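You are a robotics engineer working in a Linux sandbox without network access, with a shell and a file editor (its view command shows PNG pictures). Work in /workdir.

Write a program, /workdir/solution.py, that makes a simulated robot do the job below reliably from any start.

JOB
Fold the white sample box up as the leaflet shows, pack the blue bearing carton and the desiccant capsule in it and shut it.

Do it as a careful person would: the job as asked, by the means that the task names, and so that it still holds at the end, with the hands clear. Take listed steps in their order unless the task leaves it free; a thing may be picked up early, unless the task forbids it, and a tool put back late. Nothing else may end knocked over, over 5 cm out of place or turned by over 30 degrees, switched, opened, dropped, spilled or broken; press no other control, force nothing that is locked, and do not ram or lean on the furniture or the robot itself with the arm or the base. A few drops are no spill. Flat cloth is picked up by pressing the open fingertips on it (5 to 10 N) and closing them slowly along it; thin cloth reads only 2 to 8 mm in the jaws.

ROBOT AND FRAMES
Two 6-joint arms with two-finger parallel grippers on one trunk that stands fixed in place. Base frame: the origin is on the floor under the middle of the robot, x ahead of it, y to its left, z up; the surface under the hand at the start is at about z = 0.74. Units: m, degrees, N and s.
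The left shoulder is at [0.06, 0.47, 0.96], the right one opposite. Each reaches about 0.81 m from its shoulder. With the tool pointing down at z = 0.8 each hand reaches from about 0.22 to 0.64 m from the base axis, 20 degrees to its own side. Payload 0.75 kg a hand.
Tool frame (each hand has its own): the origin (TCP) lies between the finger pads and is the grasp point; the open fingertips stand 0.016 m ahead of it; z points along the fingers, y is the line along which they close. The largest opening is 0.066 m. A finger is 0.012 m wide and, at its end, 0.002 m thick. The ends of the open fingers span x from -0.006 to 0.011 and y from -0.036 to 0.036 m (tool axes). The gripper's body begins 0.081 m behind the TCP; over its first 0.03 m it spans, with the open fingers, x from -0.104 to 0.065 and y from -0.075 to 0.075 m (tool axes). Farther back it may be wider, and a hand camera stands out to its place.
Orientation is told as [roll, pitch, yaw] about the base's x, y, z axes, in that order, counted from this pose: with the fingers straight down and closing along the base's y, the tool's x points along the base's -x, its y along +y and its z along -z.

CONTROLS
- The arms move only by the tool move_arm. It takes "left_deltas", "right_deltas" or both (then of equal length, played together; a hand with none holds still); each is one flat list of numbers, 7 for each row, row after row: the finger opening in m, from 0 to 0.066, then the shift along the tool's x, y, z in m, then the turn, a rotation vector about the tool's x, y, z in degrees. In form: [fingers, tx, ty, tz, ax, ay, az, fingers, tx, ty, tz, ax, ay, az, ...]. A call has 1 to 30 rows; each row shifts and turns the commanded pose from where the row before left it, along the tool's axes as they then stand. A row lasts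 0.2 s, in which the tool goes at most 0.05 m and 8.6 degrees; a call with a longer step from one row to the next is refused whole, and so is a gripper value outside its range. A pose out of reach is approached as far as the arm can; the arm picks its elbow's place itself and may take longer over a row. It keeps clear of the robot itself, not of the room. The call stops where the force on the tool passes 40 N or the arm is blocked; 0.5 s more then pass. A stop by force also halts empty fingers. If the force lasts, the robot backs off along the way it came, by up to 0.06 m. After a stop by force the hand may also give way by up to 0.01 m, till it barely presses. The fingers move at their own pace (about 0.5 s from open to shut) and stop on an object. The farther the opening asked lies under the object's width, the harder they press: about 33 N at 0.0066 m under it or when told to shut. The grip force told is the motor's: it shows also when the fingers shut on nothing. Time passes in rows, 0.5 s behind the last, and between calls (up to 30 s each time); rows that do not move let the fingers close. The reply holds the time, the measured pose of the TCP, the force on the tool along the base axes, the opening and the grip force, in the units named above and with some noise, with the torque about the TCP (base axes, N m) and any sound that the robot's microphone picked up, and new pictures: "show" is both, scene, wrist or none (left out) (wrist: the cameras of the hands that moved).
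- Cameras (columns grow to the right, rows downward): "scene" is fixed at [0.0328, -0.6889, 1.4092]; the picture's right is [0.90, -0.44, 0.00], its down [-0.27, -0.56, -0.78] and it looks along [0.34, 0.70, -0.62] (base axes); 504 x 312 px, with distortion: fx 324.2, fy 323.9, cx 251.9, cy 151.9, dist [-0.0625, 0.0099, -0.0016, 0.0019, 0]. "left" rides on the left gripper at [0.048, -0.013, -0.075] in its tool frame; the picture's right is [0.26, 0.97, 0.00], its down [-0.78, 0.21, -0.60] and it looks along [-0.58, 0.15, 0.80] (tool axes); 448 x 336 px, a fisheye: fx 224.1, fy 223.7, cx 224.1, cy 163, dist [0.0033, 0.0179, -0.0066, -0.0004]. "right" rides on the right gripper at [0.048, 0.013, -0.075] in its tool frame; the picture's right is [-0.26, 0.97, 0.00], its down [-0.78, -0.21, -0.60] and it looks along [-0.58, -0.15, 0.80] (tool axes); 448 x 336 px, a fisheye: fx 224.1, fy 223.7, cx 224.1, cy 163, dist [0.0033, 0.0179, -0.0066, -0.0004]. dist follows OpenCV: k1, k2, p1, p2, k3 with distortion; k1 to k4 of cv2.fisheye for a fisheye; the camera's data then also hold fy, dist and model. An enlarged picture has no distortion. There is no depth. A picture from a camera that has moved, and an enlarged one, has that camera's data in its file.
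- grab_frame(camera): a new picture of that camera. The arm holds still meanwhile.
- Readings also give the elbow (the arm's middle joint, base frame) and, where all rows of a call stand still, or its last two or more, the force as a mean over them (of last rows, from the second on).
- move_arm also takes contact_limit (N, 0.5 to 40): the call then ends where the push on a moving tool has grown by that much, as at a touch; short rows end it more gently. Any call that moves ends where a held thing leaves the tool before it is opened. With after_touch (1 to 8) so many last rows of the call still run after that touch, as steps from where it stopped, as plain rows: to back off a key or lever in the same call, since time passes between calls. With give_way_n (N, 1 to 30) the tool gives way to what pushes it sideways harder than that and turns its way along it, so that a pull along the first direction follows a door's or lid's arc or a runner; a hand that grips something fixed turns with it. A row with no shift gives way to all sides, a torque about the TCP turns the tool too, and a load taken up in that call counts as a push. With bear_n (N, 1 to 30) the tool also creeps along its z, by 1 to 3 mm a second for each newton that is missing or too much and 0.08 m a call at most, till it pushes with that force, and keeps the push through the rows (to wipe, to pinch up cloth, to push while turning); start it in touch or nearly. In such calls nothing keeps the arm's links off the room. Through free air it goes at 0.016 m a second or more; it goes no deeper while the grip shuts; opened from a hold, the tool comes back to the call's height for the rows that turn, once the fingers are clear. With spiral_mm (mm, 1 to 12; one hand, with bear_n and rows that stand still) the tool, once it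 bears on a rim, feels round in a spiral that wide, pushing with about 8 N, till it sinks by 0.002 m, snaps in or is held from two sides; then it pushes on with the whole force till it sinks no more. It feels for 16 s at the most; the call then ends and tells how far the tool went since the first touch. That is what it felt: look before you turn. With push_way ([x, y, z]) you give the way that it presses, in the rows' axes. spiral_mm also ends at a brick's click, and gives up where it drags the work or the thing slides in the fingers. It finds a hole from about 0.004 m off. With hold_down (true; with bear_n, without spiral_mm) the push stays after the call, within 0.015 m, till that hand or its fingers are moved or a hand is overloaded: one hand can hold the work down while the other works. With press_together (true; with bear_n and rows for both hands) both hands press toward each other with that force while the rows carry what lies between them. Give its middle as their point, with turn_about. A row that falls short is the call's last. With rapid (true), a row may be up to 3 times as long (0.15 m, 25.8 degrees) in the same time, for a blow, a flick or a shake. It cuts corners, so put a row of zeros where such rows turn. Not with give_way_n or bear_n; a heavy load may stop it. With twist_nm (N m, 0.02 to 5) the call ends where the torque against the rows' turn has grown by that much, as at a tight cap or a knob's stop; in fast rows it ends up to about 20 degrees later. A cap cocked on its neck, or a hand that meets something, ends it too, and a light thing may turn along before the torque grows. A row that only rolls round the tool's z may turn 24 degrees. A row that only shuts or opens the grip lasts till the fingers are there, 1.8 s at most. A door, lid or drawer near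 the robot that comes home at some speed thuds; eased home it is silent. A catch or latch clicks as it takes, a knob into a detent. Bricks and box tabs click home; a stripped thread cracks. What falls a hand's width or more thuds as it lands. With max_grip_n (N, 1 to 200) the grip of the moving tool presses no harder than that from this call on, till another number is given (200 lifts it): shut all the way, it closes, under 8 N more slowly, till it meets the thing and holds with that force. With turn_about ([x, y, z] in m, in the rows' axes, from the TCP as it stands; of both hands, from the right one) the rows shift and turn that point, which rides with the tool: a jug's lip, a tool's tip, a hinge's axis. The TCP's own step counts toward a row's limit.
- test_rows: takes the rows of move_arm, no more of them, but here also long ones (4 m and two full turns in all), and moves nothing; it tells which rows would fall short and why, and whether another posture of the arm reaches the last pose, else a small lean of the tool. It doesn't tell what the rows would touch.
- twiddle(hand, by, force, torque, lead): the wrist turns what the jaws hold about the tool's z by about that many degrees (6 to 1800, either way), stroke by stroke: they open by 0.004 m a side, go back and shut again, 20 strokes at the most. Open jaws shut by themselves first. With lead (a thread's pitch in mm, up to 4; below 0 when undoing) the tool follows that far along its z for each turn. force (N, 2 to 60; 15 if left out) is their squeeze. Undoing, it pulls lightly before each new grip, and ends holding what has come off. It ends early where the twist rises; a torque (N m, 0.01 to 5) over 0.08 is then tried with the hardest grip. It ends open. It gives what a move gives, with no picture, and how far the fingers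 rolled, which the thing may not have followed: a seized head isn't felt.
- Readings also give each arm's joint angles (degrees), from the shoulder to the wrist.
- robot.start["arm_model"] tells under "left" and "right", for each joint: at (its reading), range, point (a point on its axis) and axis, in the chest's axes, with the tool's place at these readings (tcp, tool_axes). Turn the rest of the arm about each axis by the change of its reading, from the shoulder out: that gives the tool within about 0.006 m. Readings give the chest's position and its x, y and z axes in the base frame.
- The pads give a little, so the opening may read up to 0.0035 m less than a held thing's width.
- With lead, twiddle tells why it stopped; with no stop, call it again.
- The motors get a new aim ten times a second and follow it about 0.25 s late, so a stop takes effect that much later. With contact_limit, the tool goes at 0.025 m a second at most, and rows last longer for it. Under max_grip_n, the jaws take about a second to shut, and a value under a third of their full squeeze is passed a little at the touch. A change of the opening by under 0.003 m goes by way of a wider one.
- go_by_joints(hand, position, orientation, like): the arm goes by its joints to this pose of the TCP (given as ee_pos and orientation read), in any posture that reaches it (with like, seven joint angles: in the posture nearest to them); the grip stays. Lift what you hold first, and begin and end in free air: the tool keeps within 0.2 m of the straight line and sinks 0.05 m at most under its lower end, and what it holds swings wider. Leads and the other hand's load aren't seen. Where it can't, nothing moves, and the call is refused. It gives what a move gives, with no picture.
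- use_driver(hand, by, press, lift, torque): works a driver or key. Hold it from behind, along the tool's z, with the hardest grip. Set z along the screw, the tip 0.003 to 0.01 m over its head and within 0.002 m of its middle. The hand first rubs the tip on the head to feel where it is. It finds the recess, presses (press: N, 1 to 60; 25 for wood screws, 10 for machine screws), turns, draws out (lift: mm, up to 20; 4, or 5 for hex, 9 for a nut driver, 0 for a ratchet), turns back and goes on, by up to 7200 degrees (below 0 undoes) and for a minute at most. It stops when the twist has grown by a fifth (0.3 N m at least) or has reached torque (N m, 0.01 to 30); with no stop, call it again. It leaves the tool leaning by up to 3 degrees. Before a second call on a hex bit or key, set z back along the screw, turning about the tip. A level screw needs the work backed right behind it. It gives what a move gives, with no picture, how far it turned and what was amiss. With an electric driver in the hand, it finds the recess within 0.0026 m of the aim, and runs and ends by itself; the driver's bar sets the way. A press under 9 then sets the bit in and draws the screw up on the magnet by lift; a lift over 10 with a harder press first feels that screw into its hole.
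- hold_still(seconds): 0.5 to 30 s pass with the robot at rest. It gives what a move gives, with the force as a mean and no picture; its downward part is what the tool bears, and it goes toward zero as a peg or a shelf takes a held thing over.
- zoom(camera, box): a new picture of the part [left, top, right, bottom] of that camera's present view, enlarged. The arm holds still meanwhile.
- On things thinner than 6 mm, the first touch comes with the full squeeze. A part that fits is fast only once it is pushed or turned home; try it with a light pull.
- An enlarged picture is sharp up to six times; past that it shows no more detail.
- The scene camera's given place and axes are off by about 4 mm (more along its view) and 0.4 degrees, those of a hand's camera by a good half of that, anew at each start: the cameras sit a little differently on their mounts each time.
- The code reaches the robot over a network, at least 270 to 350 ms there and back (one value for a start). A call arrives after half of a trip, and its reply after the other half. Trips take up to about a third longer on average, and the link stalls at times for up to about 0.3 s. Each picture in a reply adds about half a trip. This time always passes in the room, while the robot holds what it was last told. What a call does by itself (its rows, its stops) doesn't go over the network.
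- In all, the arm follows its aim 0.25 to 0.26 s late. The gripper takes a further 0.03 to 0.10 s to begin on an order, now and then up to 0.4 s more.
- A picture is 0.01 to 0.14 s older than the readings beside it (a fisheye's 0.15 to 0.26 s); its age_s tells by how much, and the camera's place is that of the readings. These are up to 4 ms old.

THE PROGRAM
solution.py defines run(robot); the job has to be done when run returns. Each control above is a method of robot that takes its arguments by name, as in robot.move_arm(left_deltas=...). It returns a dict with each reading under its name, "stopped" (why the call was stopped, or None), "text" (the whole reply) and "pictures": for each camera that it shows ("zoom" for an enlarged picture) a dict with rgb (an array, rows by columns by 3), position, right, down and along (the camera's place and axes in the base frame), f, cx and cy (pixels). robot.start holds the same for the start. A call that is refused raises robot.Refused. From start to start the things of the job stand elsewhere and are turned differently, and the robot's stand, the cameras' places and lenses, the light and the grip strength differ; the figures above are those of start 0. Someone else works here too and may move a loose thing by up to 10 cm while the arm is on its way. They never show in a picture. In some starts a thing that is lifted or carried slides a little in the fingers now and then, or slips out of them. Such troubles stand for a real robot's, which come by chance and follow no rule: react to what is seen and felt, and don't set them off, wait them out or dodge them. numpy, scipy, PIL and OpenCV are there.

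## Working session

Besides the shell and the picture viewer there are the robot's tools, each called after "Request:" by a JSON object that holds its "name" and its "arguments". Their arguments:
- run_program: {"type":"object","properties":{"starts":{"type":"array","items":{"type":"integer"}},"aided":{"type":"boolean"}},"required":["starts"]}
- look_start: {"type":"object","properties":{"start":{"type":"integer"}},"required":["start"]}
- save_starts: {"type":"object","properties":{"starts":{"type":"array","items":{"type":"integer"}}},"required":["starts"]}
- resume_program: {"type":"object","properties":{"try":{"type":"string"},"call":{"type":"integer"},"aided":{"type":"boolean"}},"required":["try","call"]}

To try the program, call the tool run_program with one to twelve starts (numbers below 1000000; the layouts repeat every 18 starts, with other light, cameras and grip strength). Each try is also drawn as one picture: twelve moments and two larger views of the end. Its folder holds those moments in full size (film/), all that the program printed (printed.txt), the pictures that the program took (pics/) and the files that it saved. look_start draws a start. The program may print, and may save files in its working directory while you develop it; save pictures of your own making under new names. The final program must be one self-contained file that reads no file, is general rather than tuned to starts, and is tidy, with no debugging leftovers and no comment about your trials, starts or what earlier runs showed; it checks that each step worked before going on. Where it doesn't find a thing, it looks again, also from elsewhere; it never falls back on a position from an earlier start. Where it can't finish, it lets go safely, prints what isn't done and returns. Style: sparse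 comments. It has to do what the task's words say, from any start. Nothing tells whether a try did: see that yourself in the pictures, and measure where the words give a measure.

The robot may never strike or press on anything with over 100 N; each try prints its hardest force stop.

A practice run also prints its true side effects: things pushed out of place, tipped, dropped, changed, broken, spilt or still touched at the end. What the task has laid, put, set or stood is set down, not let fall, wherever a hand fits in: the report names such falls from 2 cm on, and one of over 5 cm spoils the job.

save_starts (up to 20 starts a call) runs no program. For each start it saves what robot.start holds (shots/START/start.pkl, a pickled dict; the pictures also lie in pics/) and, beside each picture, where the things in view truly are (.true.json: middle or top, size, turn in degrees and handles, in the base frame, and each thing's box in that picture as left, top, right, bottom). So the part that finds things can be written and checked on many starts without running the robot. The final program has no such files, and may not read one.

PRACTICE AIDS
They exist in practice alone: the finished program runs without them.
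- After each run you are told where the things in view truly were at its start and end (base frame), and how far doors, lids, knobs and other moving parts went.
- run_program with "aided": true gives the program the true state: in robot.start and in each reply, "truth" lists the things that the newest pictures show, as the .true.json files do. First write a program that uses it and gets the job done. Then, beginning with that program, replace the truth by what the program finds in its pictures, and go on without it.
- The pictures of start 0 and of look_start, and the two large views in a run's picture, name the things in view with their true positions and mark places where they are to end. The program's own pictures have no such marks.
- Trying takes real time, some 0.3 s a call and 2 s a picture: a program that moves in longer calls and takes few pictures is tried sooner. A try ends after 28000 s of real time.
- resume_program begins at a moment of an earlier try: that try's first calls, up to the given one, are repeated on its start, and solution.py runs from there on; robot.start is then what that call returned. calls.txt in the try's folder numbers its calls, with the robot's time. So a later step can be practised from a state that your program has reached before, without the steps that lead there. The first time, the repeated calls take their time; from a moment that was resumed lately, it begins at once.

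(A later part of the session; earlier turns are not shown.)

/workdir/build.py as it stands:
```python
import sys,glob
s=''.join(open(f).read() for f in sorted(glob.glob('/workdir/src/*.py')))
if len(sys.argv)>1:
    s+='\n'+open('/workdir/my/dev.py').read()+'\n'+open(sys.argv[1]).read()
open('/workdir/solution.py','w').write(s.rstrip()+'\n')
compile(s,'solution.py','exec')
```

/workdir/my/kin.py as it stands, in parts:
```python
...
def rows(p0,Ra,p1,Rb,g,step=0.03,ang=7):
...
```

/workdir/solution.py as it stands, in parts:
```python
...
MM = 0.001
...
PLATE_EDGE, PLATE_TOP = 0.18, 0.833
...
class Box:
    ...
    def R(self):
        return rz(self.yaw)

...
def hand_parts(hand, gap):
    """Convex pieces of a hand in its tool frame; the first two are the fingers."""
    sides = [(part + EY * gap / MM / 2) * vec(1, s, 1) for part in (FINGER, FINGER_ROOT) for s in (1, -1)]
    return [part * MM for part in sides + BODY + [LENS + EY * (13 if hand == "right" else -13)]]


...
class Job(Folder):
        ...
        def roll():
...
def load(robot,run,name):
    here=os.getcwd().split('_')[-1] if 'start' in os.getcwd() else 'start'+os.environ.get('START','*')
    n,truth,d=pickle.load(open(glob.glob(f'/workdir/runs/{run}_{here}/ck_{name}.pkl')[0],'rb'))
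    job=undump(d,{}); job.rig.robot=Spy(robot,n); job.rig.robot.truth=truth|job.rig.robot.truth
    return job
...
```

```bash
cd /workdir; sed -n '/CHECKPOINT rolled/,$p' runs/100_start556/log.txt | cut -c1-330 | head -50; grep -n -B3 -A6 "out of reach" runs/100_start556/text.txt | head -60 | cut -c1-600
```

```text
CHECKPOINT rolled call 271
ears_in>release [272|681s] box 0.349 -0.073 z0.741 0.6 tilt0 F=89 T=84 I=95 far=89 fFE=90 fBE=-25 near=89 nFE=90 nBE=-38 nW=1? |l [-82 117 170] e[ 1 0 10] g66 F[ 6 -8 -2] |r*[ -1 -42 27] e[-1 2 4] g0 F[ 5 4 -8] 
hold>go [273|686s] box 0.349 -0.073 z0.741 0.6 tilt0 F=89 T=84 I=95 far=89 fFE=90 fBE=-25 near=89 nFE=90 nBE=-38 nW=1? |l*[ 5 18 31] e[ 5 -2 13] g0 F[ 2 -2 4] |r [ -1 -42 28] e[-1 2 5] g0 F[ 3 3 -8] 
hold_floor>hold [274|688s] box 0.349 -0.073 z0.741 0.6 tilt0 F=89 T=84 I=95 far=89 fFE=90 fBE=-25 near=89 nFE=90 nBE=-38 nW=1? |l*[ 0 23 4] e[0 3 1] g0 F[ 1 -2 15] |r [ -1 -42 28] e[-1 2 5] g0 F[ 3 2 -8] 
fold_ear>go [275|693s] box 0.349 -0.072 z0.741 0.6 tilt0 F=89 T=84 I=95 far=89 fFE=90 fBE=-25 near=89 nFE=90 nBE=-38 nW=1? |l [ 0 23 4] e[0 3 1] g0 F[-1 1 15] |r*[ 85 -105  38] e[1 4 7] g40 F[2 1 5] 
ears_in>fold_ear [276|700s] box 0.349 -0.072 z0.741 0.6 tilt0 F=89 T=84 I=95 far=89 fFE=90 fBE=169 near=89 nFE=90 nBE=-38 nW=1? |l [-0 23 4] e[-0 3 1] g0 F[-1 -0 16] |r*[ 44 -43 33] e[5 0 5] g40 F[-9 -8 4] 
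ears_in>fold_ear [277|702s] box 0.349 -0.072 z0.741 0.6 tilt0 F=89 T=84 I=95 far=89 fFE=90 fBE=88 near=89 nFE=90 nBE=-38 nW=1? |l [-0 23 4] e[-0 3 1] g0 F[-1 -1 16] |r*[ 27 -102  88] e[-0 3 3] g40 F[ 0 1 -9] 
look>go [278|707s] box 0.349 -0.072 z0.741 0.6 tilt0 F=89 T=84 I=95 far=89 fFE=90 fBE=88 near=89 nFE=90 nBE=-38 nW=1 |l [-0 23 4] e[-0 3 1] g0 F[ 1 -1 16] |r*[ -82 -113 164] e[1 1 4] g66 F[ 9 8 -4] 
^err -1 1 -0  q0.36
^after fold the far back ear
fold_ear>go [281|714s] box 0.349 -0.072 z0.741 0.6 tilt0 F=89 T=84 I=95 far=89 fFE=90 fBE=88 near=89 nFE=90 nBE=-38 nW=1 |l [ 1 21 4] e[0 4 1] g0 F[-2 3 16] |r*[ -89 -103  39] e[1 0 8] g40 F[1 1 3] 
back_off>let_go [284|719s] box 0.347 -0.070 z0.741 0.6 tilt0 F=89 T=84 I=95 far=89 fFE=90 fBE=88 near=89 nFE=90 nBE=-38 nW=1 |l*[-3 38 70] e[ -4  3 -12] g0 F[ 1 -2 -7] |r [ -89 -103  38] e[-0 0 -0] g40 F[-1 -1 1] 
back_off>let_go [285|722s] box 0.347 -0.070 z0.741 0.6 tilt0 F=89 T=84 I=95 far=89 fFE=90 fBE=88 near=89 nFE=90 nBE=-38 nW=1 |l [-3 38 71] e[ -4  3 -11] g0 F[ 1 -2 -7] |r*[ -98 -121 113] e[-2 -1 -1] g55 F[-0 1 -9] 
look>go [286|726s] box 0.347 -0.070 z0.741 0.6 tilt0 F=89 T=84 I=95 far=89? fFE=90 fBE=88 near=89 nFE=90 nBE=-38 nW=1 |l*[-85 114 152] e[-3 1 -8] g66 F[ 7 -11 -4] |r [ -97 -121 115] e[-2 -0 1] g55 F[ 0 1 -7] 
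look>go [287|731s] box 0.347 -0.070 z0.741 0.6 tilt0 F=89 T=84 I=95 far=89 fFE=90 fBE=88 near=89 nFE=90 nBE=-38 nW=1 |l [-86 114 153] e[-3 1 -7] g66 F[ 6 -9 -3] |r*[ -84 -117 157] e[-2 -1 -3] g66 F[-7 -6 -1] 
^err -1 1 0  q0.35
^after fold the near back ear
hold>go [291|739s] box 0.347 -0.070 z0.741 0.6 tilt0 F=89 T=84 I=95 far=89 fFE=90 fBE=88 near=89 nFE=90 nBE=-38 nW=1 |l*[-2 23 14] e[-2 3 -4] g0 F[ 2 -3 3] |r [ -82 -118 157] e[-2 0 -3] g66 F[-5 -4 0] 
hold_floor>hold [292|741s] box 0.348 -0.073 z0.741 0.6 tilt0 F=89 T=84 I=95 far=89 fFE=90 fBE=88 near=89 nFE=90 nBE=-38 nW=1 |l*[-1 22 4] e[-1 2 1] g0 F[-3 5 27] |r [ -82 -118 157] e[-1 0 -3] g66 F[-3 -3 0] 
fold_ear>go [293|745s] box 0.349 -0.073 z0.741 0.6 tilt0 F=89 T=84 I=95 far=89 fFE=90 fBE=88 near=89 nFE=90 nBE=-38 nW=1 |l [-1 22 4] e[-1 2 1] g0 F[-3 3 27] |r*[ -90 -104  37] e[-1 -0 6] g40 F[2 1 4] 
back_off>let_go [296|750s] box 0.348 -0.072 z0.741 0.6 tilt0 F=89 T=84 I=95 far=89 fFE=90 fBE=88 near=89 nFE=90 nBE=-38 nW=1 |l*[-4 37 73] e[-2 0 -8] g0 F[-0 -1 -8] |r [ -91 -106  37] e[-0 -0 -0] g40 F[-2 -2 -0] 
back_off>let_go [297|753s] box 0.348 -0.072 z0.741 0.6 tilt0 F=89 T=84 I=95 far=89 fFE=90 fBE=88 near=89 nFE=90 nBE=-38 nW=1 |l [-3 36 75] e[-2 -0 -7] g0 F[ 1 -2 -6] |r*[ -98 -122 114] e[-1 0 0] g55 F[-1 1 -8] 
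look>go [298|758s] box 0.348 -0.072 z0.741 0.6 tilt0 F=89 T=84 I=95 far=89? fFE=90 fBE=88 near=89 nFE=90 nBE=-38 nW=1 |l*[-83 112 156] e[-3 -0 -4] g65 F[ 9 -12 -3] |r [ -96 -123 114] e[ 0 -1 1] g55 F[ 1 -1 -7] 
look>go [299|762s] box 0.348 -0.072 z0.741 0.6 tilt0 F=89 T=84 I=95 far=89 fFE=90 fBE=88 near=89 nFE=90 nBE=-38 nW=1 |l [-83 112 157] e[-2 0 -3] g65 F[ 6 -9 -3] |r*[ -81 -118 159] e[-1 -0 -1] g66 F[-8 -6 -0] 
^err -1 0 0  q0.34
^after fold the near back ear
hold>go [303|770s] box 0.348 -0.072 z0.741 0.6 tilt0 F=89 T=84 I=95 far=89 fFE=90 fBE=88 near=89 nFE=90 nBE=-38 nW=1 |l*[ 0 23 15] e[ 0 3 -3] g0 F[ 1 -2 3] |r [ -81 -115 159] e[-0 0 -1] g66 F[-5 -4 0] 
hold_floor>hold [304|772s] box 0.349 -0.074 z0.741 0.6 tilt0 F=89 T=84 I=95 far=89 fFE=90 fBE=88 near=89 nFE=90 nBE=-38 nW=1 |l*[ 0 21 4] e[0 1 1] g0 F[ 3 -4 23] |r [ -81 -115 159] e[-0 0 -1] g66 F[-5 -3 1] 
fold_ear>go [305|777s] box 0.349 -0.074 z0.741 0.6 tilt0 F=89 T=84 I=95 far=89 fFE=90 fBE=88 near=89 nFE=90 nBE=-38 nW=1 |l [ 0 21 4] e[0 1 1] g0 F[ 2 -3 23] |r*[ -89 -105  38] e[-0 -1 6] g40 F[2 0 3] 
back_off>let_go [308|782s] box 0.349 -0.074 z0.741 0.6 tilt0 F=89 T=84 I=95 far=89 fFE=90 fBE=88 near=89 nFE=90 nBE=-38 nW=1 |l*[-2 36 77] e[-2 -0 -5] g0 F[ 1 -3 -8] |r [ -89 -105  37] e[0 0 0] g40 F[-1 -1 -0] 
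back_off>let_go [309|785s] box 0.349 -0.074 z0.741 0.6 tilt0 F=89 T=84 I=95 far=89 fFE=90 fBE=88 near=89 nFE=90 nBE=-38 nW=1 |l [-0 35 81] e[-0 -1 -1] g0 F[ 5 -9 -6] |r*[ -95 -122 114] e[ 1 -1 0] g55 F[ 0 1 -8] 
look>go [310|789s] box 0.349 -0.074 z0.741 0.6 tilt0 F=89 T=84 I=95 far=89? fFE=90 fBE=88 near=89 nFE=90 nBE=-38 nW=1 |l*[-82 115 159] e[-1 1 -1] g66 F[ 9 -11 -3] |r [ -93 -122 115] e[ 2 -0 2] g55 F[ 2 1 -7] 
look>go [311|794s] box 0.349 -0.074 z0.741 0.6 tilt0 F=89 T=84 I=95 far=89 fFE=90 fBE=88 near=89 nFE=90 nBE=-38 nW=1 |l [-82 116 159] e[-1 1 -1] g66 F[ 8 -10 -4] |r*[ -81 -115 159] e[-0 0 -1] g66 F[-8 -7 -1] 
^err -1 1 -0  q0.34
^after fold the near back ear
hold>go [315|802s] box 0.349 -0.074 z0.741 0.6 tilt0 F=89 T=84 I=95 far=89 fFE=90 fBE=88 near=89 nFE=90 nBE=-38 nW=1 |l*[ 1 20 18] e[ 1 -0 0] g0 F[ 1 -3 4] |r [ -81 -113 160] e[ 1 1 -0] g66 F[-5 -3 1] 
hold_floor>hold [316|804s] box 0.349 -0.075 z0.741 0.6 tilt0 F=89 T=84 I=95 far=89 fFE=90 fBE=88 near=89 nFE=90 nBE=-38 nW=1 |l*[ 0 21 4] e[0 1 1] g0 F[-2 4 23] |r [ -81 -113 160] e[ 1 1 -0] g66 F[-4 -3 0] 
fold_ear>go [317|809s] box 0.349 -0.074 z0.741 0.6 tilt0 F=89 T=84 I=95 far=89 fFE=90 fBE=88 near=89 nFE=90 nBE=-38 nW=1 |l [ 0 21 4] e[0 1 1] g0 F[-2 3 21] |r*[ -88 -104  39] e[ 1 -1 7] g40 F[3 0 3] 
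back_off>let_go [320|814s] box 0.349 -0.075 z0.742 0.6 tilt0 F=89 T=84 I=95 far=89 fFE=90 fBE=88 near=89 nFE=90 nBE=-38 nW=1 |l*[-1 35 78] e[-0 -1 -4] g0 F[ 2 -4 -7] |r [ -88 -105  38] e[0 0 0] g40 F[-0 0 -2] 
back_off>let_go [321|816s] box 0.349 -0.075 z0.742 0.6 tilt0 F=89 T=84 I=95 far=89 fFE=90 fBE=88 near=89 nFE=90 nBE=-38 nW=1 |l [-1 35 79] e[-0 -1 -3] g0 F[ 1 -3 -6] |r*[ -93 -121 116] e[1 0 1] g55 F[ 0 0 -8] 
look>go [322|821s] box 0.349 -0.075 z0.742 0.6 tilt0 F=89 T=84 I=95 far=89? fFE=90 fBE=88 near=89 nFE=90 nBE=-38 nW=1 |l*[-83 116 158] e[-1 -1 -2] g66 F[ 8 -12 -3] |r [ -93 -120 117] e[2 1 3] g55 F[ 1 2 -7] 
look>go [323|825s] box 0.349 -0.075 z0.742 0.6 tilt0 F=89 T=84 I=95 far=89 fFE=90 fBE=88 near=89 nFE=90 nBE=-38 nW=1 |l [-84 116 159] e[-1 -0 -1] g66 F[ 7 -9 -3] |r*[ -82 -113 159] e[-0 1 -1] g66 F[-7 -5 0] 
^err -1 1 -0  q0.34
^after fold the near back ear
stand_by>go [327|832s] box 0.349 -0.075 z0.742 0.6 tilt0 F=89 T=84 I=95 far=89 fFE=90? fBE=88 near=89 nFE=90 nBE=-38 nW=1 |l*[-48 345 204] e[-1 -0 4] g66 F[ 8 -8 -1] |r [ -82 -112 159] e[ 0 1 -1] g66 F[-5 -4 -1] 
stand_by>go [328|834s] box 0.349 -0.075 z0.742 0.6 tilt0 F=89 T=84 I=95? far=89 fFE=90? fBE=88 near=89 nFE=90 nBE=-38 nW=1 |l [-49 345 204] e[-1 0 4] g66 F[ 7 -6 -2] |r*[ -48 -196 201] e[-2 -1 1] g66 F[ 8 8 -1] 
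3922-right_gripper_force: 0.0
3923-right_joint angles: [53.8, 13.9, 0.0, 137.4, 44.8, 8.6, 91.0]
3924-right_elbow: [0.1351, -0.3667, 1.2372]
3925:right hand out of reach, approached as far as the arm can: row 18 (row 18: the arm would meet the robot's body; short by 0.006 m and 0.0 degrees)
3926-right joints allow a turn about the tool's z of: [80.0, 0.0]
3927-chest position: [-0.0, 0.0, 0.9601]
3928-chest axes: [[1.0, 0.0, 0.0002], [0.0, 1.0, 0.0], [-0.0002, 0.0, 1.0]]
3929---- 284
3930-clock: 718.9
3931-left_ee_pos: [0.3433, -0.0228, 0.8202]
--
4070-right_gripper_force: 0.0
4071-right_joint angles: [54.0, 14.2, 0.0, 137.2, 41.6, 9.0, 94.7]
4072-right_elbow: [0.136, -0.3646, 1.237]
4073:right hand out of reach, approached as far as the arm can: row 18 (row 18: the arm would meet the robot's body; short by 0.008 m and 0.0 degrees)
4074-right joints allow a turn about the tool's z of: [80.0, 0.0]
4075-chest position: [-0.0002, 0.0001, 0.9601]
4076-chest axes: [[1.0, 0.0, 0.0003], [0.0, 1.0, -0.0001], [-0.0003, 0.0001, 1.0]]
4077---- 296
4078-clock: 750.4
4079-left_ee_pos: [0.3407, -0.0227, 0.824]
--
4218-right_gripper_force: 0.0
4219-right_joint angles: [53.3, 14.0, 0.0, 137.7, 45.5, 9.0, 90.1]
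4220-right_elbow: [0.1368, -0.3683, 1.2366]
4221:right hand out of reach, approached as far as the arm can: row 18 (row 18: the arm would meet the robot's body; short by 0.007 m and 0.0 degrees)
4222-right joints allow a turn about the tool's z of: [90.0, 0.0]
4223-chest position: [-0.0001, 0.0, 0.9601]
4224-chest axes: [[1.0, 0.0, 0.0003], [0.0, 1.0, 0.0], [-0.0003, 0.0, 1.0]]
4225---- 308
4226-clock: 781.9
4227-left_ee_pos: [0.3433, -0.0263, 0.8275]
--
4366-right_gripper_force: 0.1
4367-right_joint angles: [52.8, 13.8, 0.0, 137.8, 46.7, 9.1, 88.2]
4368-right_elbow: [0.1379, -0.3653, 1.2373]
4369:right hand out of reach, approached as far as the arm can: row 18 (row 18: the arm would meet the robot's body; short by 0.007 m and 0.0 degrees)
4370-right joints allow a turn about the tool's z of: [90.0, 0.0]
4371-chest position: [-0.0001, 0.0, 0.9601]
4372-chest axes: [[1.0, 0.0, 0.0002], [0.0, 1.0, 0.0], [-0.0002, 0.0, 1.0]]
4373---- 320
4374-clock: 813.6
4375-left_ee_pos: [0.3453, -0.0288, 0.8284]
```

```bash
cd /workdir; grep -h "out of reach" runs/*/text.txt | sed 's/row [0-9]*//g; s/short by.*//' | sort | uniq -c; grep -l "robot's body" runs/*/text.txt; cat src/35_hand.py; cat my/mock.py
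```

```text
      1 left hand out of reach, approached as far as the arm can:  (: the arm would meet the robot's body; 
      4 right hand out of reach, approached as far as the arm can:  (: the arm would meet the robot's body; 
runs/050_start3/text.txt
runs/100_start556/text.txt
# ---------------------------------------------------------------- the shape of the arms

def block(x0, x1, y0, y1, z0, z1):
    return np.array([(x, y, z) for x in (x0, x1) for y in (y0, y1) for z in (z0, z1)], float)


FINGER = np.array([(x, y, z) for z, xs, ys in ((16, (-1, 8.8), (0, 2.5)), (-41, (-24, 24), (4, 25)),
                                               (-51, (-25, 25), (4.5, 25.5))) for x in xs for y in ys])
FINGER_ROOT = block(-20, 20, 5, 25.5, -81, -51)
BODY = [np.r_[block(-20, 20, -76, 76, -104, -76), block(-34, 34, -20, 20, -104, -98)],
        block(-24, 24, -22, 22, -160, -104),
        block(-24, 24, -32, 32, -225, -160),
        np.r_[block(-107, -100, -22, 22, -122, -95), block(-70, -62, -22, 22, -138, -113)],
        block(-70, -24, -12, 12, -138, -122)]
LENS = block(38, 64, -13, 13, -92, -66)


def hand_parts(hand, gap):
    """Convex pieces of a hand in its tool frame; the first two are the fingers."""
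    sides = [(part + EY * gap / MM / 2) * vec(1, s, 1) for part in (FINGER, FINGER_ROOT) for s in (1, -1)]
    return [part * MM for part in sides + BODY + [LENS + EY * (13 if hand == "right" else -13)]]


def arm_parts(hand, q, gap):
    p, R, axes, points = forward(hand, q)
    parts = [part @ R.T + p for part in hand_parts(hand, gap)]
    for a, b in ((points[2], points[3]), (points[1], points[2])):
        along = unit(b - a)
        frame = np.array([along, axes[1], np.cross(along, axes[1])])
        parts.append(block(-0.03, np.linalg.norm(b - a) + 0.02, -0.04, 0.04, -0.035, 0.035) @ frame + a)
    return parts


# kinematic dry run with clearances: python3 my/mock.py START
import sys,pickle,json,runpy,os,inspect,numpy as np,mujoco,cv2
from scipy.spatial.transform import Rotation as Rot
from scipy.spatial import ConvexHull
os.makedirs('/tmp/mock',exist_ok=True); os.chdir('/tmp/mock')
G=runpy.run_path('/workdir/solution.py'); G=G['run'].__globals__; G['MOCK']=True
G['SAG'][:]=0; s=int(sys.argv[1]); os.environ['START']=str(s); H=G['HANDS']; blk=G['block']; LIM=float(os.environ.get('LIM',12))
parts={}; LX=float(os.environ.get('LX',.52))
for h in H:
    for n,p in zip('f+ f- root+ root- rail motor wrist bracket strut lens'.split(),G['hand_parts'](h,0)): parts[h[0]+':'+n]=p
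    parts[h[0]+':fore']=blk(-.03,.32,-.04,.04,-.035,.035)
for n in G['NAMES']: o=G['PANELS'][n][3]; parts['b:'+n]=np.r_[np.c_[o,0*o[:,0]-.0014],np.c_[o,0*o[:,0]+.0014]]
parts['w:plate']=blk(-.1,.18,-.7,.7,.80,.833); parts['w:table']=blk(.17,1,-.8,.8,.6,.74)
parts['w:leaflet']=np.array([(x,y,z) for y in(-.4,.15) for x,z in((LX,.74),(LX+.193,.74),(LX+.13,1.005))])
xml='<mujoco><asset>'+''.join(f'<mesh name="{n}" vertex="{" ".join(map(str,p.ravel()))}"/>' for n,p in parts.items())+'</asset><worldbody>'+''.join(f'<body mocap="true"><geom type="mesh" mesh="{n}"/></body>' for n in parts)+'</worldbody></mujoco>'
M=mujoco.MjModel.from_xml_string(xml); D=mujoco.MjData(M); N=list(parts); ID={n:i for i,n in enumerate(N)}; PL={n:(np.eye(3),np.zeros(3)) for n in N}
def put(n,R,p): PL[n]=(R,p); D.mocap_pos[ID[n]]=p; D.mocap_quat[ID[n]]=np.roll(Rot.from_matrix(R).as_quat(),1)
def place(job,gaps):
    for h in H:
        q=job.rig.arms[h].q+job.rig.calibration.offsets(h); p,R,ax,pt=G['forward'](h,q)
        for n in N:
            if n[0]==h[0] and n[2:]!='fore': put(n,R,p+R[:,1]*gaps[h]/2*{'+':1,'-':-1}.get(n[-1],0))
        a=G['unit'](pt[3]-pt[2]); put(h[0]+':fore',np.array([a,ax[1],np.cross(a,ax[1])]).T,pt[2])
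    if job.box:
        for n,(R,t) in job.box.frames().items(): put('b:'+n,R,t)
    mujoco.mj_kinematics(M,D)
def pairs(hs):
    L=[n for n in N if n[0]=='l']; R=[n for n in N if n[0]=='r']; B=[n for n in N if n[0]=='b']; A=[n for n in L+R if n[0] in [h[0] for h in hs]]; body=[n for n in A if n[2:] not in('f+','f-')]
    return {'hands':[(a,b) for a in L for b in R],'plate':[(a,'w:plate') for a in A],'leaflet':[(a,'w:leaflet') for a in A],'table':[(a,'w:table') for a in body],'box':[(a,b) for a in body for b in B]}
def dist(a,b):
    i,j=ID[a],ID[b]
    if np.linalg.norm(D.geom_xpos[i]-D.geom_xpos[j])>M.geom_rbound[i]+M.geom_rbound[j]+.03: return 30
    d=mujoco.mj_geomDistance(M,D,i,j,.03,None)*1000
    return 30 if d==0 else d
PICS=[]
def draw(job,label):
    ims=[]; c=job.box.at(0,-30,70)
    for az,el in ((180,8),(125,35)):
        d=G['rz'](np.radians(az-180))@np.array([np.cos(np.radians(el)),0,-np.sin(np.radians(el))]); r=G['unit'](np.cross(d,[0,0,1])); V=np.array([r,np.cross(d,r),d]); F=[]
        for n in N:
            if n[0]=='w' or n[2:]=='fore': continue
            R,p=PL[n]; P=(parts[n]@R.T+p-c)@V.T; hl=ConvexHull(P)
            for t,e in zip(hl.simplices,hl.equations):
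                if e[2]<0: F.append((P[t,2].mean()+.2*(n=='b:floor'),P[t,:2],np.array({'l':(200,120,60),'r':(60,120,200),'b':(235,235,235)}[n[0]])*(.45+.55*abs(e[:3]@[.3,.6,.74]))))
        im=np.full((260,400,3),255,np.uint8)
        for _,P,col in sorted(F,key=lambda f:-f[0]): cv2.fillConvexPoly(im,np.rint((P*800+(200,160))*8).astype(np.int32),col.tolist(),cv2.LINE_AA,3)
        cv2.putText(im,label,(3,14),0,.5,(0,0,255),1); ims.append(im)
    PICS.append(np.hstack(ims))
def caller():
    return '<'.join(f'{f.function}:{f.lineno}' for f in inspect.stack(0)[2:] if f.filename.endswith('solution.py') and f.function not in('move','play','_mv','g','run','experiment','<lambda>','achieve','bend','whole'))
class Mock:
    class Refused(Exception): pass
    def __init__(m):
        m.start=pickle.load(open(f'/workdir/shots/{s}/start.pkl','rb'))
        m.truth=list({t['name']:t for c in ['scene','left','right'] for t in json.load(open(f'/workdir/shots/{s}/pics/000_{c}.true.json'))['things']}.values())
        m.start['truth']=m.truth; m.r={k:v for k,v in m.start.items() if k!='pictures'}; m.r['stopped']=None; m.r['text']=''
        m.P={h:(np.array(m.r[h+'_ee_pos']),Rot.from_euler('xyz',m.r[h+'_orientation'],degrees=True).as_matrix()@G['DOWN']) for h in H}
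    def set(m,h,p,R):
        m.P[h]=p,R; m.r[h+'_ee_pos']=p; m.r[h+'_orientation']=Rot.from_matrix(R@G['DOWN']).as_euler('xyz',degrees=True)
    def go_by_joints(m,hand,position,orientation,like):
        m.set(hand,np.array(position),Rot.from_euler('xyz',orientation,degrees=True).as_matrix()@G['DOWN']); return m.r
    def move_arm(m,**k):
        hs=[h for h in H if h+'_deltas' in k]; rows={h:np.reshape(k[h+'_deltas'],(-1,7)) for h in hs}; job=G['JOB']; best={}; PP=pairs(hs); jump=0; lim=99
        for i in range(len(rows[hs[0]])):
            for h in hs:
                p,R=m.P[h]; row=rows[h][i]; m.set(h,p+R@row[1:4],R@G['rotation'](np.radians(row[4:]))); m.r[h+'_finger_gap']=row[0]
                a=job.rig.arms[h]; q0=a.q; a.read(m.r); jump=max(jump,np.abs(a.q-q0).max()); J=G['JOINT_RANGE']; mg=np.degrees(np.minimum(a.q-J[:,0],J[:,1]-a.q))
                if mg.min()<best.get('joint',(LIM*.7,))[0]: best['joint']=(mg.min(),h,f'q{mg.argmin()+1}')
            place(job,{h:m.r[h+'_finger_gap'] for h in H})
            for key,pp in PP.items():
                d=min((dist(a,b),a,b) for a,b in pp)
                if d[0]<best.get(key,(LIM,))[0]: best[key]=d
        if jump>.3: best['jump']=(np.degrees(jump),'','')
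        if os.environ.get('NOBOX'): best.pop('box',0)
        if best.get('jump',(99,))[0]<24: best.pop('jump')
        if best: print('  !',caller(),' '.join(f'{k}={v[0]:.0f}({v[1]} {v[2]})' for k,v in best.items()))
        m.r['clock']+=len(rows[hs[0]])*.2+.85
        return dict(m.r)
    def hold_still(m,seconds): return dict(m.r)
    def grab_frame(m,camera): return {'pictures':{camera:m.start['pictures'][camera]}}
    def zoom(m,camera,box): return {'pictures':{'zoom':m.start['pictures'][camera]}}
m=Mock()
G['Job'].sight=lambda *a:True
G['unhidden']=lambda v:None
G['sheet']=lambda *a:None
for k in('PLAY','SAG'): G[k]=np.zeros(6)
G['STIFFNESS']=np.full(6,1e9)
if 'load' in G:
    ld=G['load']
    def load(robot,*a):
        tr=m.start.pop('truth'); m.r.pop('truth'); job=ld(robot,*a)
        for h,arm in job.rig.arms.items():
            arm.sag=np.zeros(6); arm.lag=np.zeros(6); arm.commanded=G['forward'](h,arm.wanted)[:2]; m.set(h,*arm.commanded); m.r[h+'_finger_gap']=arm.goal.gap; arm.read(m.r)
        return job
    G['load']=load
G['Arm'].learn=lambda s:None
G['Folder'].note=lambda job,label,*a,**k:draw(job,label) if os.environ.get('DRAW') and any(label.startswith(w) for w in os.environ['DRAW'].split(',')) else None
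def achieve(job,what,done,act,check,*a,**k):
    if done() : return
    act()
    if what.startswith('crease'): job.box.angles[what.split()[2]]=14
    if what.startswith('lift the front'): job.box.angles.update(top=10,inner=15)
    if what.startswith('lift the lid'): job.box.angles.update(lid=14)
    if what.startswith('raise the back'): job.box.angles.update(back=27,lid=14)
    if what.startswith('move the') or what.startswith('pack'): G['MOCK_ITEMS'].update(job.items)
    check()
G['Job'].achieve=achieve
G['Job'].check_hold=lambda *a:None
G['run'](m)
print('clock',round(m.r['clock']))
if PICS:
    PICS=PICS[-12:]; PICS+=[PICS[0]*0+255]*(len(PICS)%2); cv2.imwrite('/workdir/my/mock.png',np.vstack([np.hstack(PICS[k:k+2]) for k in range(0,len(PICS),2)]))
```

```bash
cd /workdir; for d in runs/09[3-9]* runs/100*; do echo $d $(grep "CHECKPOINT rolled" -A1 $d/log.txt | tail -1 | grep -o "box [0-9.]* \|[fn]BE=[-0-9]*"); done; sed -n 3900,3928p runs/100_start556/text.txt
```

```text
runs/093_start3 box 0.342 fBE=-32 nBE=-37
runs/093_start6 box 0.346 fBE=-21 nBE=-37
runs/094_start0 box 0.348 fBE=-28 nBE=-37
runs/094_start1 box 0.347 fBE=-19 nBE=-33
runs/094_start2
runs/095_start10
runs/095_start14 box 0.358 fBE=-18 nBE=-30
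runs/095_start2 box 0.348 fBE=-30 nBE=-37
runs/099_start10 box 0.345 fBE=-24 nBE=-36
runs/099_start533 box 0.353 fBE=-22 nBE=-35
runs/099_start534 box 0.353 fBE=-20 nBE=-35
runs/100_start508 box 0.345 fBE=-23 nBE=-36
runs/100_start513 box 0.356 fBE=-28 nBE=-35
runs/100_start537 box 0.345 fBE=-26 nBE=-38
runs/100_start556 box 0.349 fBE=-25 nBE=-38
runs/100_start557 box 0.348 fBE=-28 nBE=-35
right_finger_gap: 0.0663
right_gripper_force: 0.1
right_joint angles: [39.6, 8.1, 0.0, 113.0, 24.3, 65.9, 21.1]
right_elbow: [0.1364, -0.4057, 1.2497]
right joints allow a turn about the tool's z of: [150.0, -190.0]
chest position: [-0.0, 0.0, 0.9601]
chest axes: [[1.0, 0.0, 0.0002], [0.0, 1.0, 0.0], [-0.0002, 0.0, 1.0]]
--- 281
clock: 714.0
left_ee_pos: [0.3462, -0.0406, 0.7546]
left_orientation: [-2.3, 17.3, 85.2]
left_ft_force: [-2.0, 3.2, 16.2]
left_torque: [-0.38, -0.13, 0.13]
left_finger_gap: 0.0
left_gripper_force: 18.1
left_joint angles: [57.9, 52.2, 0.0, 68.1, 12.0, 45.0, 136.0]
left_elbow: [0.2062, 0.2366, 1.0973]
right_ee_pos: [0.2499, -0.1752, 0.79]
right_orientation: [12.2, 19.9, -78.4]
right_ft_force: [1.5, 1.1, 3.4]
right_torque: [-0.07, 0.22, 0.17]
right_finger_gap: 0.04
right_gripper_force: 0.0
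right_joint angles: [53.8, 13.9, 0.0, 137.4, 44.8, 8.6, 91.0]
right_elbow: [0.1351, -0.3667, 1.2372]
right hand out of reach, approached as far as the arm can: row 18 (row 18: the arm would meet the robot's body; short by 0.006 m and 0.0 degrees)
right joints allow a turn about the tool's z of: [80.0, 0.0]
chest position: [-0.0, 0.0, 0.9601]
chest axes: [[1.0, 0.0, 0.0002], [0.0, 1.0, 0.0], [-0.0002, 0.0, 1.0]]
```

```bash
cd /workdir; cat src/30_cam.py | sed -n 95,229p; cat my/t23.py
```

```text
def flat_outline(box):
    cut = EDGE_ACROSS < 0
    R, t = box.frames()["floor"]
    return (EDGE_POINT[cut] + EZ * HALF) @ R.T + t, EDGE_OUT[cut] @ R.T


def outline_score(view, white, inner, outer):
    """How well bright card inside and darker table outside bear out an outline, given in camera axes."""
    a, b = view.lens(inner), view.lens(outer)
    ok = view.shows(a) & view.shows(b)
    a, b = [np.clip(np.rint(u), 0, view.size - 1).astype(int) for u in (a, b)]
    card, table = white[a[..., 1], a[..., 0]], white[b[..., 1], b[..., 0]]
    return (np.clip(card - table, -20, 40) * (ok & (table > 0.25 * card))).sum(-1)


def locate_camera(view, box, spread):
    """Moves the view's pose onto the flat blank's outline; gives the information matrix of the fit, or None."""
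    points, out = flat_outline(box)
    white = cv2.GaussianBlur(view.white, (0, 0), 1.5)
    inner, outer = [(points[::4] + out[::4] * d - view.p) @ view.R for d in (-6 * MM, 6 * MM)]
    grid, rolls = np.arange(-spread, spread + 0.1, 0.6), np.arange(-spread, spread + 0.1, 2.0)
    turns = Rot.from_rotvec(np.stack(np.meshgrid(grid, grid, rolls), -1).reshape(-1, 3) * DEG).as_matrix()
    view.R = view.R @ turns[outline_score(view, white, inner @ turns, outer @ turns).argmax()]
    p0, R0 = view.p, view.R
    weak = np.diag(1 / vec(*[0.03] * 3, *[0.2] * 3) ** 2)
    for reach in (8, 6, 4, 3, 2, 2, 2):
        pixels, normals = image_normals(view, points, np.cross(EZ, out), out)
        offset, card, table, fall = steepest_fall(view, pixels, normals, reach)
        ok = (fall > 12) & (table > 0.22 * card) & (card > 110)
        if ok.sum() < 80:
            return None
        P, n = points[ok], normals[ok]
        _, J = jacobian(lambda x: (view.lens((P - view.p - x[:3]) @ rotation(x[3:]) @ view.R) * n).sum(1),
                        np.zeros(6), [1e-5] * 6)
        x, r = np.zeros(6), offset[ok]
        drift = np.r_[view.p - p0, rotvec(view.R @ R0.T)]
        for _ in range(6):
            w = 1 / (1 + ((r - J @ x) / max(0.4, reach / 5)) ** 2)
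            info = (J.T * w) @ J
            x = np.linalg.solve(info + weak, (J.T * w) @ r - weak @ drift)
        view.p, view.R = view.p + x[:3], rotation(x[3:]) @ view.R
    return info if (np.abs(r - J @ x) < 0.6).sum() > max(80, 0.7 * len(r)) else None


def finger_outline(gap):
    """Points on the outline of the fingers' ends as the hand's camera sees it: place, direction, outward side."""
    lines = (((-0.8, 0, 16), (1, 0, 0), (0, -1, 0), np.linspace(2, 7.7, 8)),
             ((-0.8, 0, 16), (-0.352, 0.094, -1), (-1, -1, 0), np.linspace(3, 20, 10)),
             ((8.9, 2.7, 16), (0.205, 0.417, -1), (1, 0, 1), np.linspace(3, 20, 10)))
    found = [(((vec(*a) + vec(*d) * t) * MM + EY * gap / 2) * m, unit(d) * m, unit(out) * m)
             for m in (vec(1, 1, 1), vec(1, -1, 1)) for a, d, out, ts in lines for t in ts]
    return [np.array(column) for column in zip(*found)]


def locate_fingers(view):
    """Where the point between the open fingertips lies in the axes of the hand's camera, or None."""
    p, R = forward(view.hand, view.q)[:2]
    eye = copy.copy(view)
    eye.p, eye.R = R.T @ (view.told_p - p), R.T @ view.told_R
    eye.white = 255 - cv2.GaussianBlur(view.rgb.max(2).astype(np.float32), (0, 0), 0.6)
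    points, along, out = finger_outline(OPEN)
    normals = image_normals(eye, points, along, out)[1]
    grid = np.stack(np.meshgrid(*[np.arange(-9, 9.1) * MM] * 3), -1).reshape(-1, 3)
    u = eye.lens((points - eye.p - grid[:, None]) @ eye.R)
    eye.p = eye.p + grid[np.clip(eye.sample(u - 2 * normals) - eye.sample(u + 2 * normals), -10, 40).sum(1).argmax()]
    for reach in (3, 2, 2):
        offset, _, _, fall = steepest_fall(eye, eye.project(points), normals, reach)
        _, J = jacobian(lambda x: (eye.lens((points - eye.p - x) @ eye.R) * normals).sum(1), np.zeros(3), [1e-5] * 3)
        w = (fall > 15) / (1 + (offset / reach * 2) ** 2)
        eye.p = eye.p + np.linalg.solve((J.T * w) @ J + np.eye(3), (J.T * w) @ offset)
    return (TIP - eye.p) @ eye.R if ((fall > 15) & (np.abs(offset) < 0.6)).sum() >= 46 else None


class Calibration:
    """Offsets of the joints' readings and of the cameras' mounts, fitted to sightings of the flat blank."""

    ARM_PRIOR = np.r_[vec(1.5, 1, 1, 3, 2.5, 3) * DEG, [2.5 * MM] * 3, [0.3 * DEG] * 3]
    PRIOR = np.r_[ARM_PRIOR, ARM_PRIOR, [7 * MM] * 3, [0.5 * DEG] * 3]
    FLOOR = np.diag(np.r_[[0.3 * MM] * 3, [0.04 * DEG] * 3] ** 2)

    def __init__(self):
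        self.x = np.zeros(30)
        self.sightings, self.tips = [], []

    def part(self, hand, x=None):
        x = self.x if x is None else x
        return {"left": x[:12], "right": x[12:24], None: x[24:]}[hand]

    def offsets(self, hand):
        return self.part(hand)[:6]

    def camera(self, view, x=None):
        c = self.part(view.hand, x)
        if view.hand is None:
            return view.told_p + c[:3], rotation(c[3:]) @ view.told_R
        p0, R0 = forward(view.hand, view.q)[:2]
        p, R = forward(view.hand, view.q + c[:6])[:2]
        return p + R @ (R0.T @ (view.told_p - p0) + c[6:9]), R @ rotation(c[9:]) @ R0.T @ view.told_R

    def place(self, view):
        view.p, view.R = self.camera(view)
        return view

    def add(self, view, box, info):
        """Takes in a camera pose found against the box and corrects the offsets and the box, unless it is at odds."""
        weight = np.linalg.cholesky(np.linalg.inv(np.linalg.inv(info + np.eye(6)) * 0.5 ** 2 + self.FLOOR)).T
        turn = np.kron(np.eye(2), box.R)
        self.sightings.append((view, box.local(view.p) * MM, box.R.T @ view.R, weight @ turn))
        tip = locate_fingers(view) if view.hand else None
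        if tip is not None:
            self.tips.append((view, tip))
        x = np.r_[self.x, box.x, box.y, box.yaw]
        for _ in range(3):
            r, J = jacobian(self.misfit, x, [1e-6] * 33)
            x = x - np.linalg.lstsq(J, r, rcond=None)[0]
        if np.abs(self.misfit(x)[-6:]).max() > 6:
            self.sightings.pop()
            return False
        self.x, (box.x, box.y, box.yaw) = x[:30], x[30:]
        return True

    def misfit(self, x):
        box, out = Box(*x[30:]), [x[:30] / self.PRIOR]
        for view, tip in self.tips:
            p, R = self.camera(view, x[:30])
            tcp, axes = forward(view.hand, view.q + self.part(view.hand, x[:30])[:6])[:2]
            out.append(((tcp + axes @ TIP - p) @ R - tip) / (0.5 * MM))
        for view, seen_p, seen_R, weight in self.sightings:
            p, R = self.camera(view, x[:30])
            turn = cv2.Rodrigues(box.R.T @ R @ seen_R.T)[0][:, 0]
            out.append(weight @ np.r_[box.local(p) * MM - seen_p, turn])
        return np.concatenate(out)


exec(open('/workdir/my/data.py').read())
F=Folder.__new__(Folder)
def mg(h,pose):
    q=inverse(h,pose.p-pose.R@TIP,pose.R); m=np.minimum(q-JOINT_RANGE[:,0],JOINT_RANGE[:,1]-q)/DEG
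    return f"{m.min():.0f}(q{m.argmin()+1})"
for x in (.343,.351,.36,.37,.378):
  for away in (1,4,8):
    F.box=Box(x,WORK_Y,0)
    print(x,away,[mg('right',F.beside(1,X,-5,z,away=away)) for X,z in ((131,70),(131,15),(131,0),(125,0),(110,60),(96,102),(133,40))])
```

```bash
cd /workdir; cat > my/t30.py <<'E'
# clearance of commanded poses to the plate, over recorded runs
import sys,pickle,glob,runpy,numpy as np,os,collections
G=runpy.run_path('/workdir/solution.py'); G=G['run'].__globals__; globals().update({k:v for k,v in G.items() if not k.startswith('__')})
def dense(P):
    from itertools import combinations
    return np.vstack([P]+[a+(b-a)*t for a,b in combinations(P,2) for t in (.2,.4,.6,.8)])
NM='f+ f- root+ root- rail motor wrist bracket strut lens'.split()
def clear(h,p,R,gap):
    out=[]
    for n,P in zip(NM,hand_parts(h,gap)):
        W=dense(P)@R.T+p
        d=np.c_[W[:,0]-PLATE_EDGE,W[:,2]-PLATE_TOP]
        s=np.where(d.max(1)>0,np.linalg.norm(np.maximum(d,0),axis=1),d.max(1)); k=s.argmin()
        out.append((s[k]/MM,n,(W[k]).round(3)))
    return min(out,key=lambda t:t[0])
if __name__=='__main__':
  for d in sorted(glob.glob('runs/09[3-9]*')+glob.glob('runs/1*')):
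    f=open(d+'/wrench.pkl','rb'); rows=[]
    try:
        while 1: rows.append(pickle.load(f))
    except EOFError: pass
    best=collections.defaultdict(lambda:(99,))
    for n,(st,stop),arms,r in rows:
        for h,(cmd,sag,lag,moved) in arms.items():
            if not moved or cmd[0][0]>.33 or cmd[0][2]>.9: continue
            c=clear(h,*cmd,r[h+'_finger_gap'])
            key=h[0]+':'+[s for s in st if s not in('move','play','g','go','hold','<lambda>')][-1]
            if c[0]<best[key][0]: best[key]=(c[0],c[1],n)
    print(d[5:],' '.join(f'{k}={v[0]:.0f}({v[1]},{v[2]})' for k,v in sorted(best.items(),key=lambda t:t[1][0]) if v[0]<22))
E
OMP_NUM_THREADS=1 python3 my/t30.py
```

```text
093_start3 l:crease_side=4(lens,105) r:raise_side=8(rail,156) r:fold_ear=9(rail,260) l:fold_ear=15(f+,191)
093_start6 r:fold_ear=7(rail,292) r:raise_side=11(rail,185) l:crease_side=13(lens,121) l:fold_ear=14(f+,221)
094_start0 r:fold_ear=1(rail,290) r:raise_side=1(rail,180) r:fold_wing=15(rail,327) l:fold_ear=17(f+,215) l:crease_side=21(lens,112)
094_start1 r:raise_side=8(rail,159) r:fold_ear=11(rail,262) l:crease_side=17(lens,108) l:fold_ear=19(f+,194)
094_start2 l:crease_side=6(lens,125)
095_start10 
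095_start14 r:fold_ear=6(rail,355) r:raise_side=8(rail,255) l:fold_ear=19(rail,290)
095_start2 r:fold_ear=8(rail,285) r:raise_side=9(rail,182) l:fold_ear=17(root+,217)
099_start10 r:fold_ear=3(rail,308) r:raise_side=3(rail,211) l:fold_ear=18(f+,246)
099_start533 r:fold_ear=4(rail,303) r:raise_side=8(rail,207) l:fold_ear=16(rail,242) l:crease_side=19(lens,139)
099_start534 r:fold_ear=3(rail,278) r:raise_side=8(rail,166) l:fold_ear=14(root+,201) l:crease_side=20(lens,107)
100_start508 r:fold_ear=7(rail,290) r:raise_side=14(rail,181) l:fold_ear=15(f+,216)
100_start513 r:fold_ear=5(rail,304) r:raise_side=6(rail,199) l:fold_ear=19(rail,234)
100_start537 r:fold_ear=1(rail,300) r:raise_side=4(rail,188) l:crease_side=14(lens,126) l:fold_ear=15(rail,223) r:fold_wing=15(f-,336) l:straighten_side=22(rail,229)
100_start556 r:fold_ear=-4(rail,281) r:raise_side=1(rail,171) l:crease_side=10(lens,112) l:fold_ear=16(rail,206)
100_start557 r:fold_ear=7(rail,248) r:raise_side=10(rail,149) l:fold_ear=19(f+,184) l:crease_side=22(lens,93)
```

```bash
cd /workdir; cat > my/t31.py <<'E'
# distance between the commanded hands, over recorded runs
import sys,pickle,glob,runpy,numpy as np,os,collections,mujoco
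from scipy.spatial.transform import Rotation as Rot
G=runpy.run_path('/workdir/solution.py'); G=G['run'].__globals__; H=G['HANDS']; blk=G['block']
parts={}
for h in H:
    for n,p in zip('f+ f- root+ root- rail motor wrist bracket strut lens'.split(),G['hand_parts'](h,0)): parts[h[0]+':'+n]=p
    parts[h[0]+':fore']=blk(-.03,.32,-.04,.04,-.035,.035)
xml='<mujoco><asset>'+''.join(f'<mesh name="{n}" vertex="{" ".join(map(str,p.ravel()))}"/>' for n,p in parts.items())+'</asset><worldbody>'+''.join(f'<body mocap="true"><geom type="mesh" mesh="{n}"/></body>' for n in parts)+'</worldbody></mujoco>'
M=mujoco.MjModel.from_xml_string(xml); D=mujoco.MjData(M); N=list(parts); ID={n:i for i,n in enumerate(N)}
def put(n,R,p): D.mocap_pos[ID[n]]=p; D.mocap_quat[ID[n]]=np.roll(Rot.from_matrix(R).as_quat(),1)
def dist(a,b):
    i,j=ID[a],ID[b]
    if np.linalg.norm(D.geom_xpos[i]-D.geom_xpos[j])>M.geom_rbound[i]+M.geom_rbound[j]+.04: return 40
    d=mujoco.mj_geomDistance(M,D,i,j,.04,None)*1000
    return 40 if d==0 else d
for d in sorted(glob.glob('runs/09[3-9]*')+glob.glob('runs/1*')):
    f=open(d+'/wrench.pkl','rb'); rows=[]
    try:
        while 1: rows.append(pickle.load(f))
    except EOFError: pass
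    best=collections.defaultdict(lambda:(99,))
    for n,(st,stop),arms,r in rows:
        for h,(cmd,sag,lag,moved) in arms.items():
            q=G['inverse'](h,*cmd); p,R,ax,pt=G['forward'](h,q)
            for m in N:
                if m[0]==h[0] and m[2:]!='fore': put(m,R,p+R[:,1]*r[h+'_finger_gap']/2*{'+':1,'-':-1}.get(m[-1],0))
            a=G['unit'](pt[3]-pt[2]); put(h[0]+':fore',np.array([a,ax[1],np.cross(a,ax[1])]).T,pt[2])
        mujoco.mj_kinematics(M,D)
        c=min((dist(a,b),a,b) for a in N if a[0]=='l' for b in N if b[0]=='r')
        key=[s for s in st if s not in('move','play','g','go','hold','<lambda>')][-1]
        if c[0]<best[key][0]: best[key]=(*c,n)
    print(d[5:],' '.join(f'{k}={v[0]:.0f}({v[1]},{v[2]},{v[3]})' for k,v in sorted(best.items(),key=lambda t:t[1][0]) if v[0]<25))
E
OMP_NUM_THREADS=1 python3 my/t31.py
```

```text
093_start3 crease_side=6(l:bracket,r:f-,107) raise_side=10(l:rail,r:f-,132) roll_front=20(l:rail,r:rail,236) press_lid=21(l:rail,r:rail,398) pinch_front=22(l:rail,r:rail,240) fold_ear=24(l:lens,r:rail,192)
093_start6 crease_side=-6(l:rail,r:root-,149) raise_side=10(l:rail,r:f-,161) press_lid=16(l:rail,r:rail,403) roll_front=16(l:rail,r:rail,270) hold_floor=23(l:lens,r:rail,284) fold_ear=24(l:lens,r:rail,222)
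094_start0 crease_side=-4(l:rail,r:rail,132) raise_side=-1(l:rail,r:lens,159) press_lid=13(l:rail,r:rail,396) roll_front=15(l:rail,r:rail,260) pull=15(l:rail,r:rail,275)
094_start1 crease_side=8(l:rail,r:rail,123) raise_side=9(l:rail,r:f-,135) roll_front=23(l:rail,r:rail,243)
094_start2 crease_side=8(l:bracket,r:f-,209)
095_start10 
095_start14 raise_side=1(l:rail,r:lens,234) crease_side=4(l:rail,r:lens,207) press_lid=18(l:rail,r:rail,466) roll_front=19(l:rail,r:rail,335) hold_floor=24(l:lens,r:rail,347)
095_start2 raise_side=10(l:rail,r:f-,158) crease_side=10(l:rail,r:root-,135) roll_front=23(l:rail,r:rail,266)
099_start10 crease_side=1(l:rail,r:lens,161) raise_side=4(l:rail,r:lens,190) press_lid=24(l:rail,r:rail,418)
099_start533 crease_side=-8(l:rail,r:root-,159) raise_side=1(l:rail,r:f-,183) press_lid=21(l:rail,r:rail,411) roll_front=21(l:rail,r:rail,284) fold_ear=22(l:lens,r:rail,243)
099_start534 crease_side=-5(l:rail,r:root-,130) raise_side=3(l:rail,r:f-,142) roll_front=12(l:rail,r:rail,249) pull=15(l:rail,r:rail,263) press_lid=20(l:rail,r:root+,404) fold_ear=21(l:lens,r:rail,202) pinch_front=24(l:rail,r:rail,250)
100_start508 crease_side=6(l:rail,r:root-,132) raise_side=10(l:rail,r:f-,157) press_lid=23(l:rail,r:rail,402) roll_front=25(l:rail,r:rail,258)
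100_start513 crease_side=2(l:rail,r:root-,150) raise_side=5(l:rail,r:lens,178) roll_front=17(l:rail,r:rail,283) press_lid=18(l:rail,r:rail,462)
100_start537 crease_side=-2(l:rail,r:lens,152) raise_side=3(l:rail,r:lens,167) press_lid=12(l:rail,r:rail,404) roll_front=12(l:rail,r:rail,268) pull=12(l:rail,r:rail,285) fold_ear=20(l:lens,r:rail,224)
100_start556 crease_side=-6(l:rail,r:rail,123) raise_side=1(l:rail,r:f-,147) roll_front=10(l:rail,r:rail,258) pinch_front=11(l:rail,r:rail,260) hold_floor=14(l:lens,r:rail,273) fold_ear=18(l:lens,r:rail,207)
100_start557 crease_side=4(l:rail,r:root-,113) raise_side=7(l:rail,r:f-,125) press_lid=22(l:rail,r:rail,372)
```

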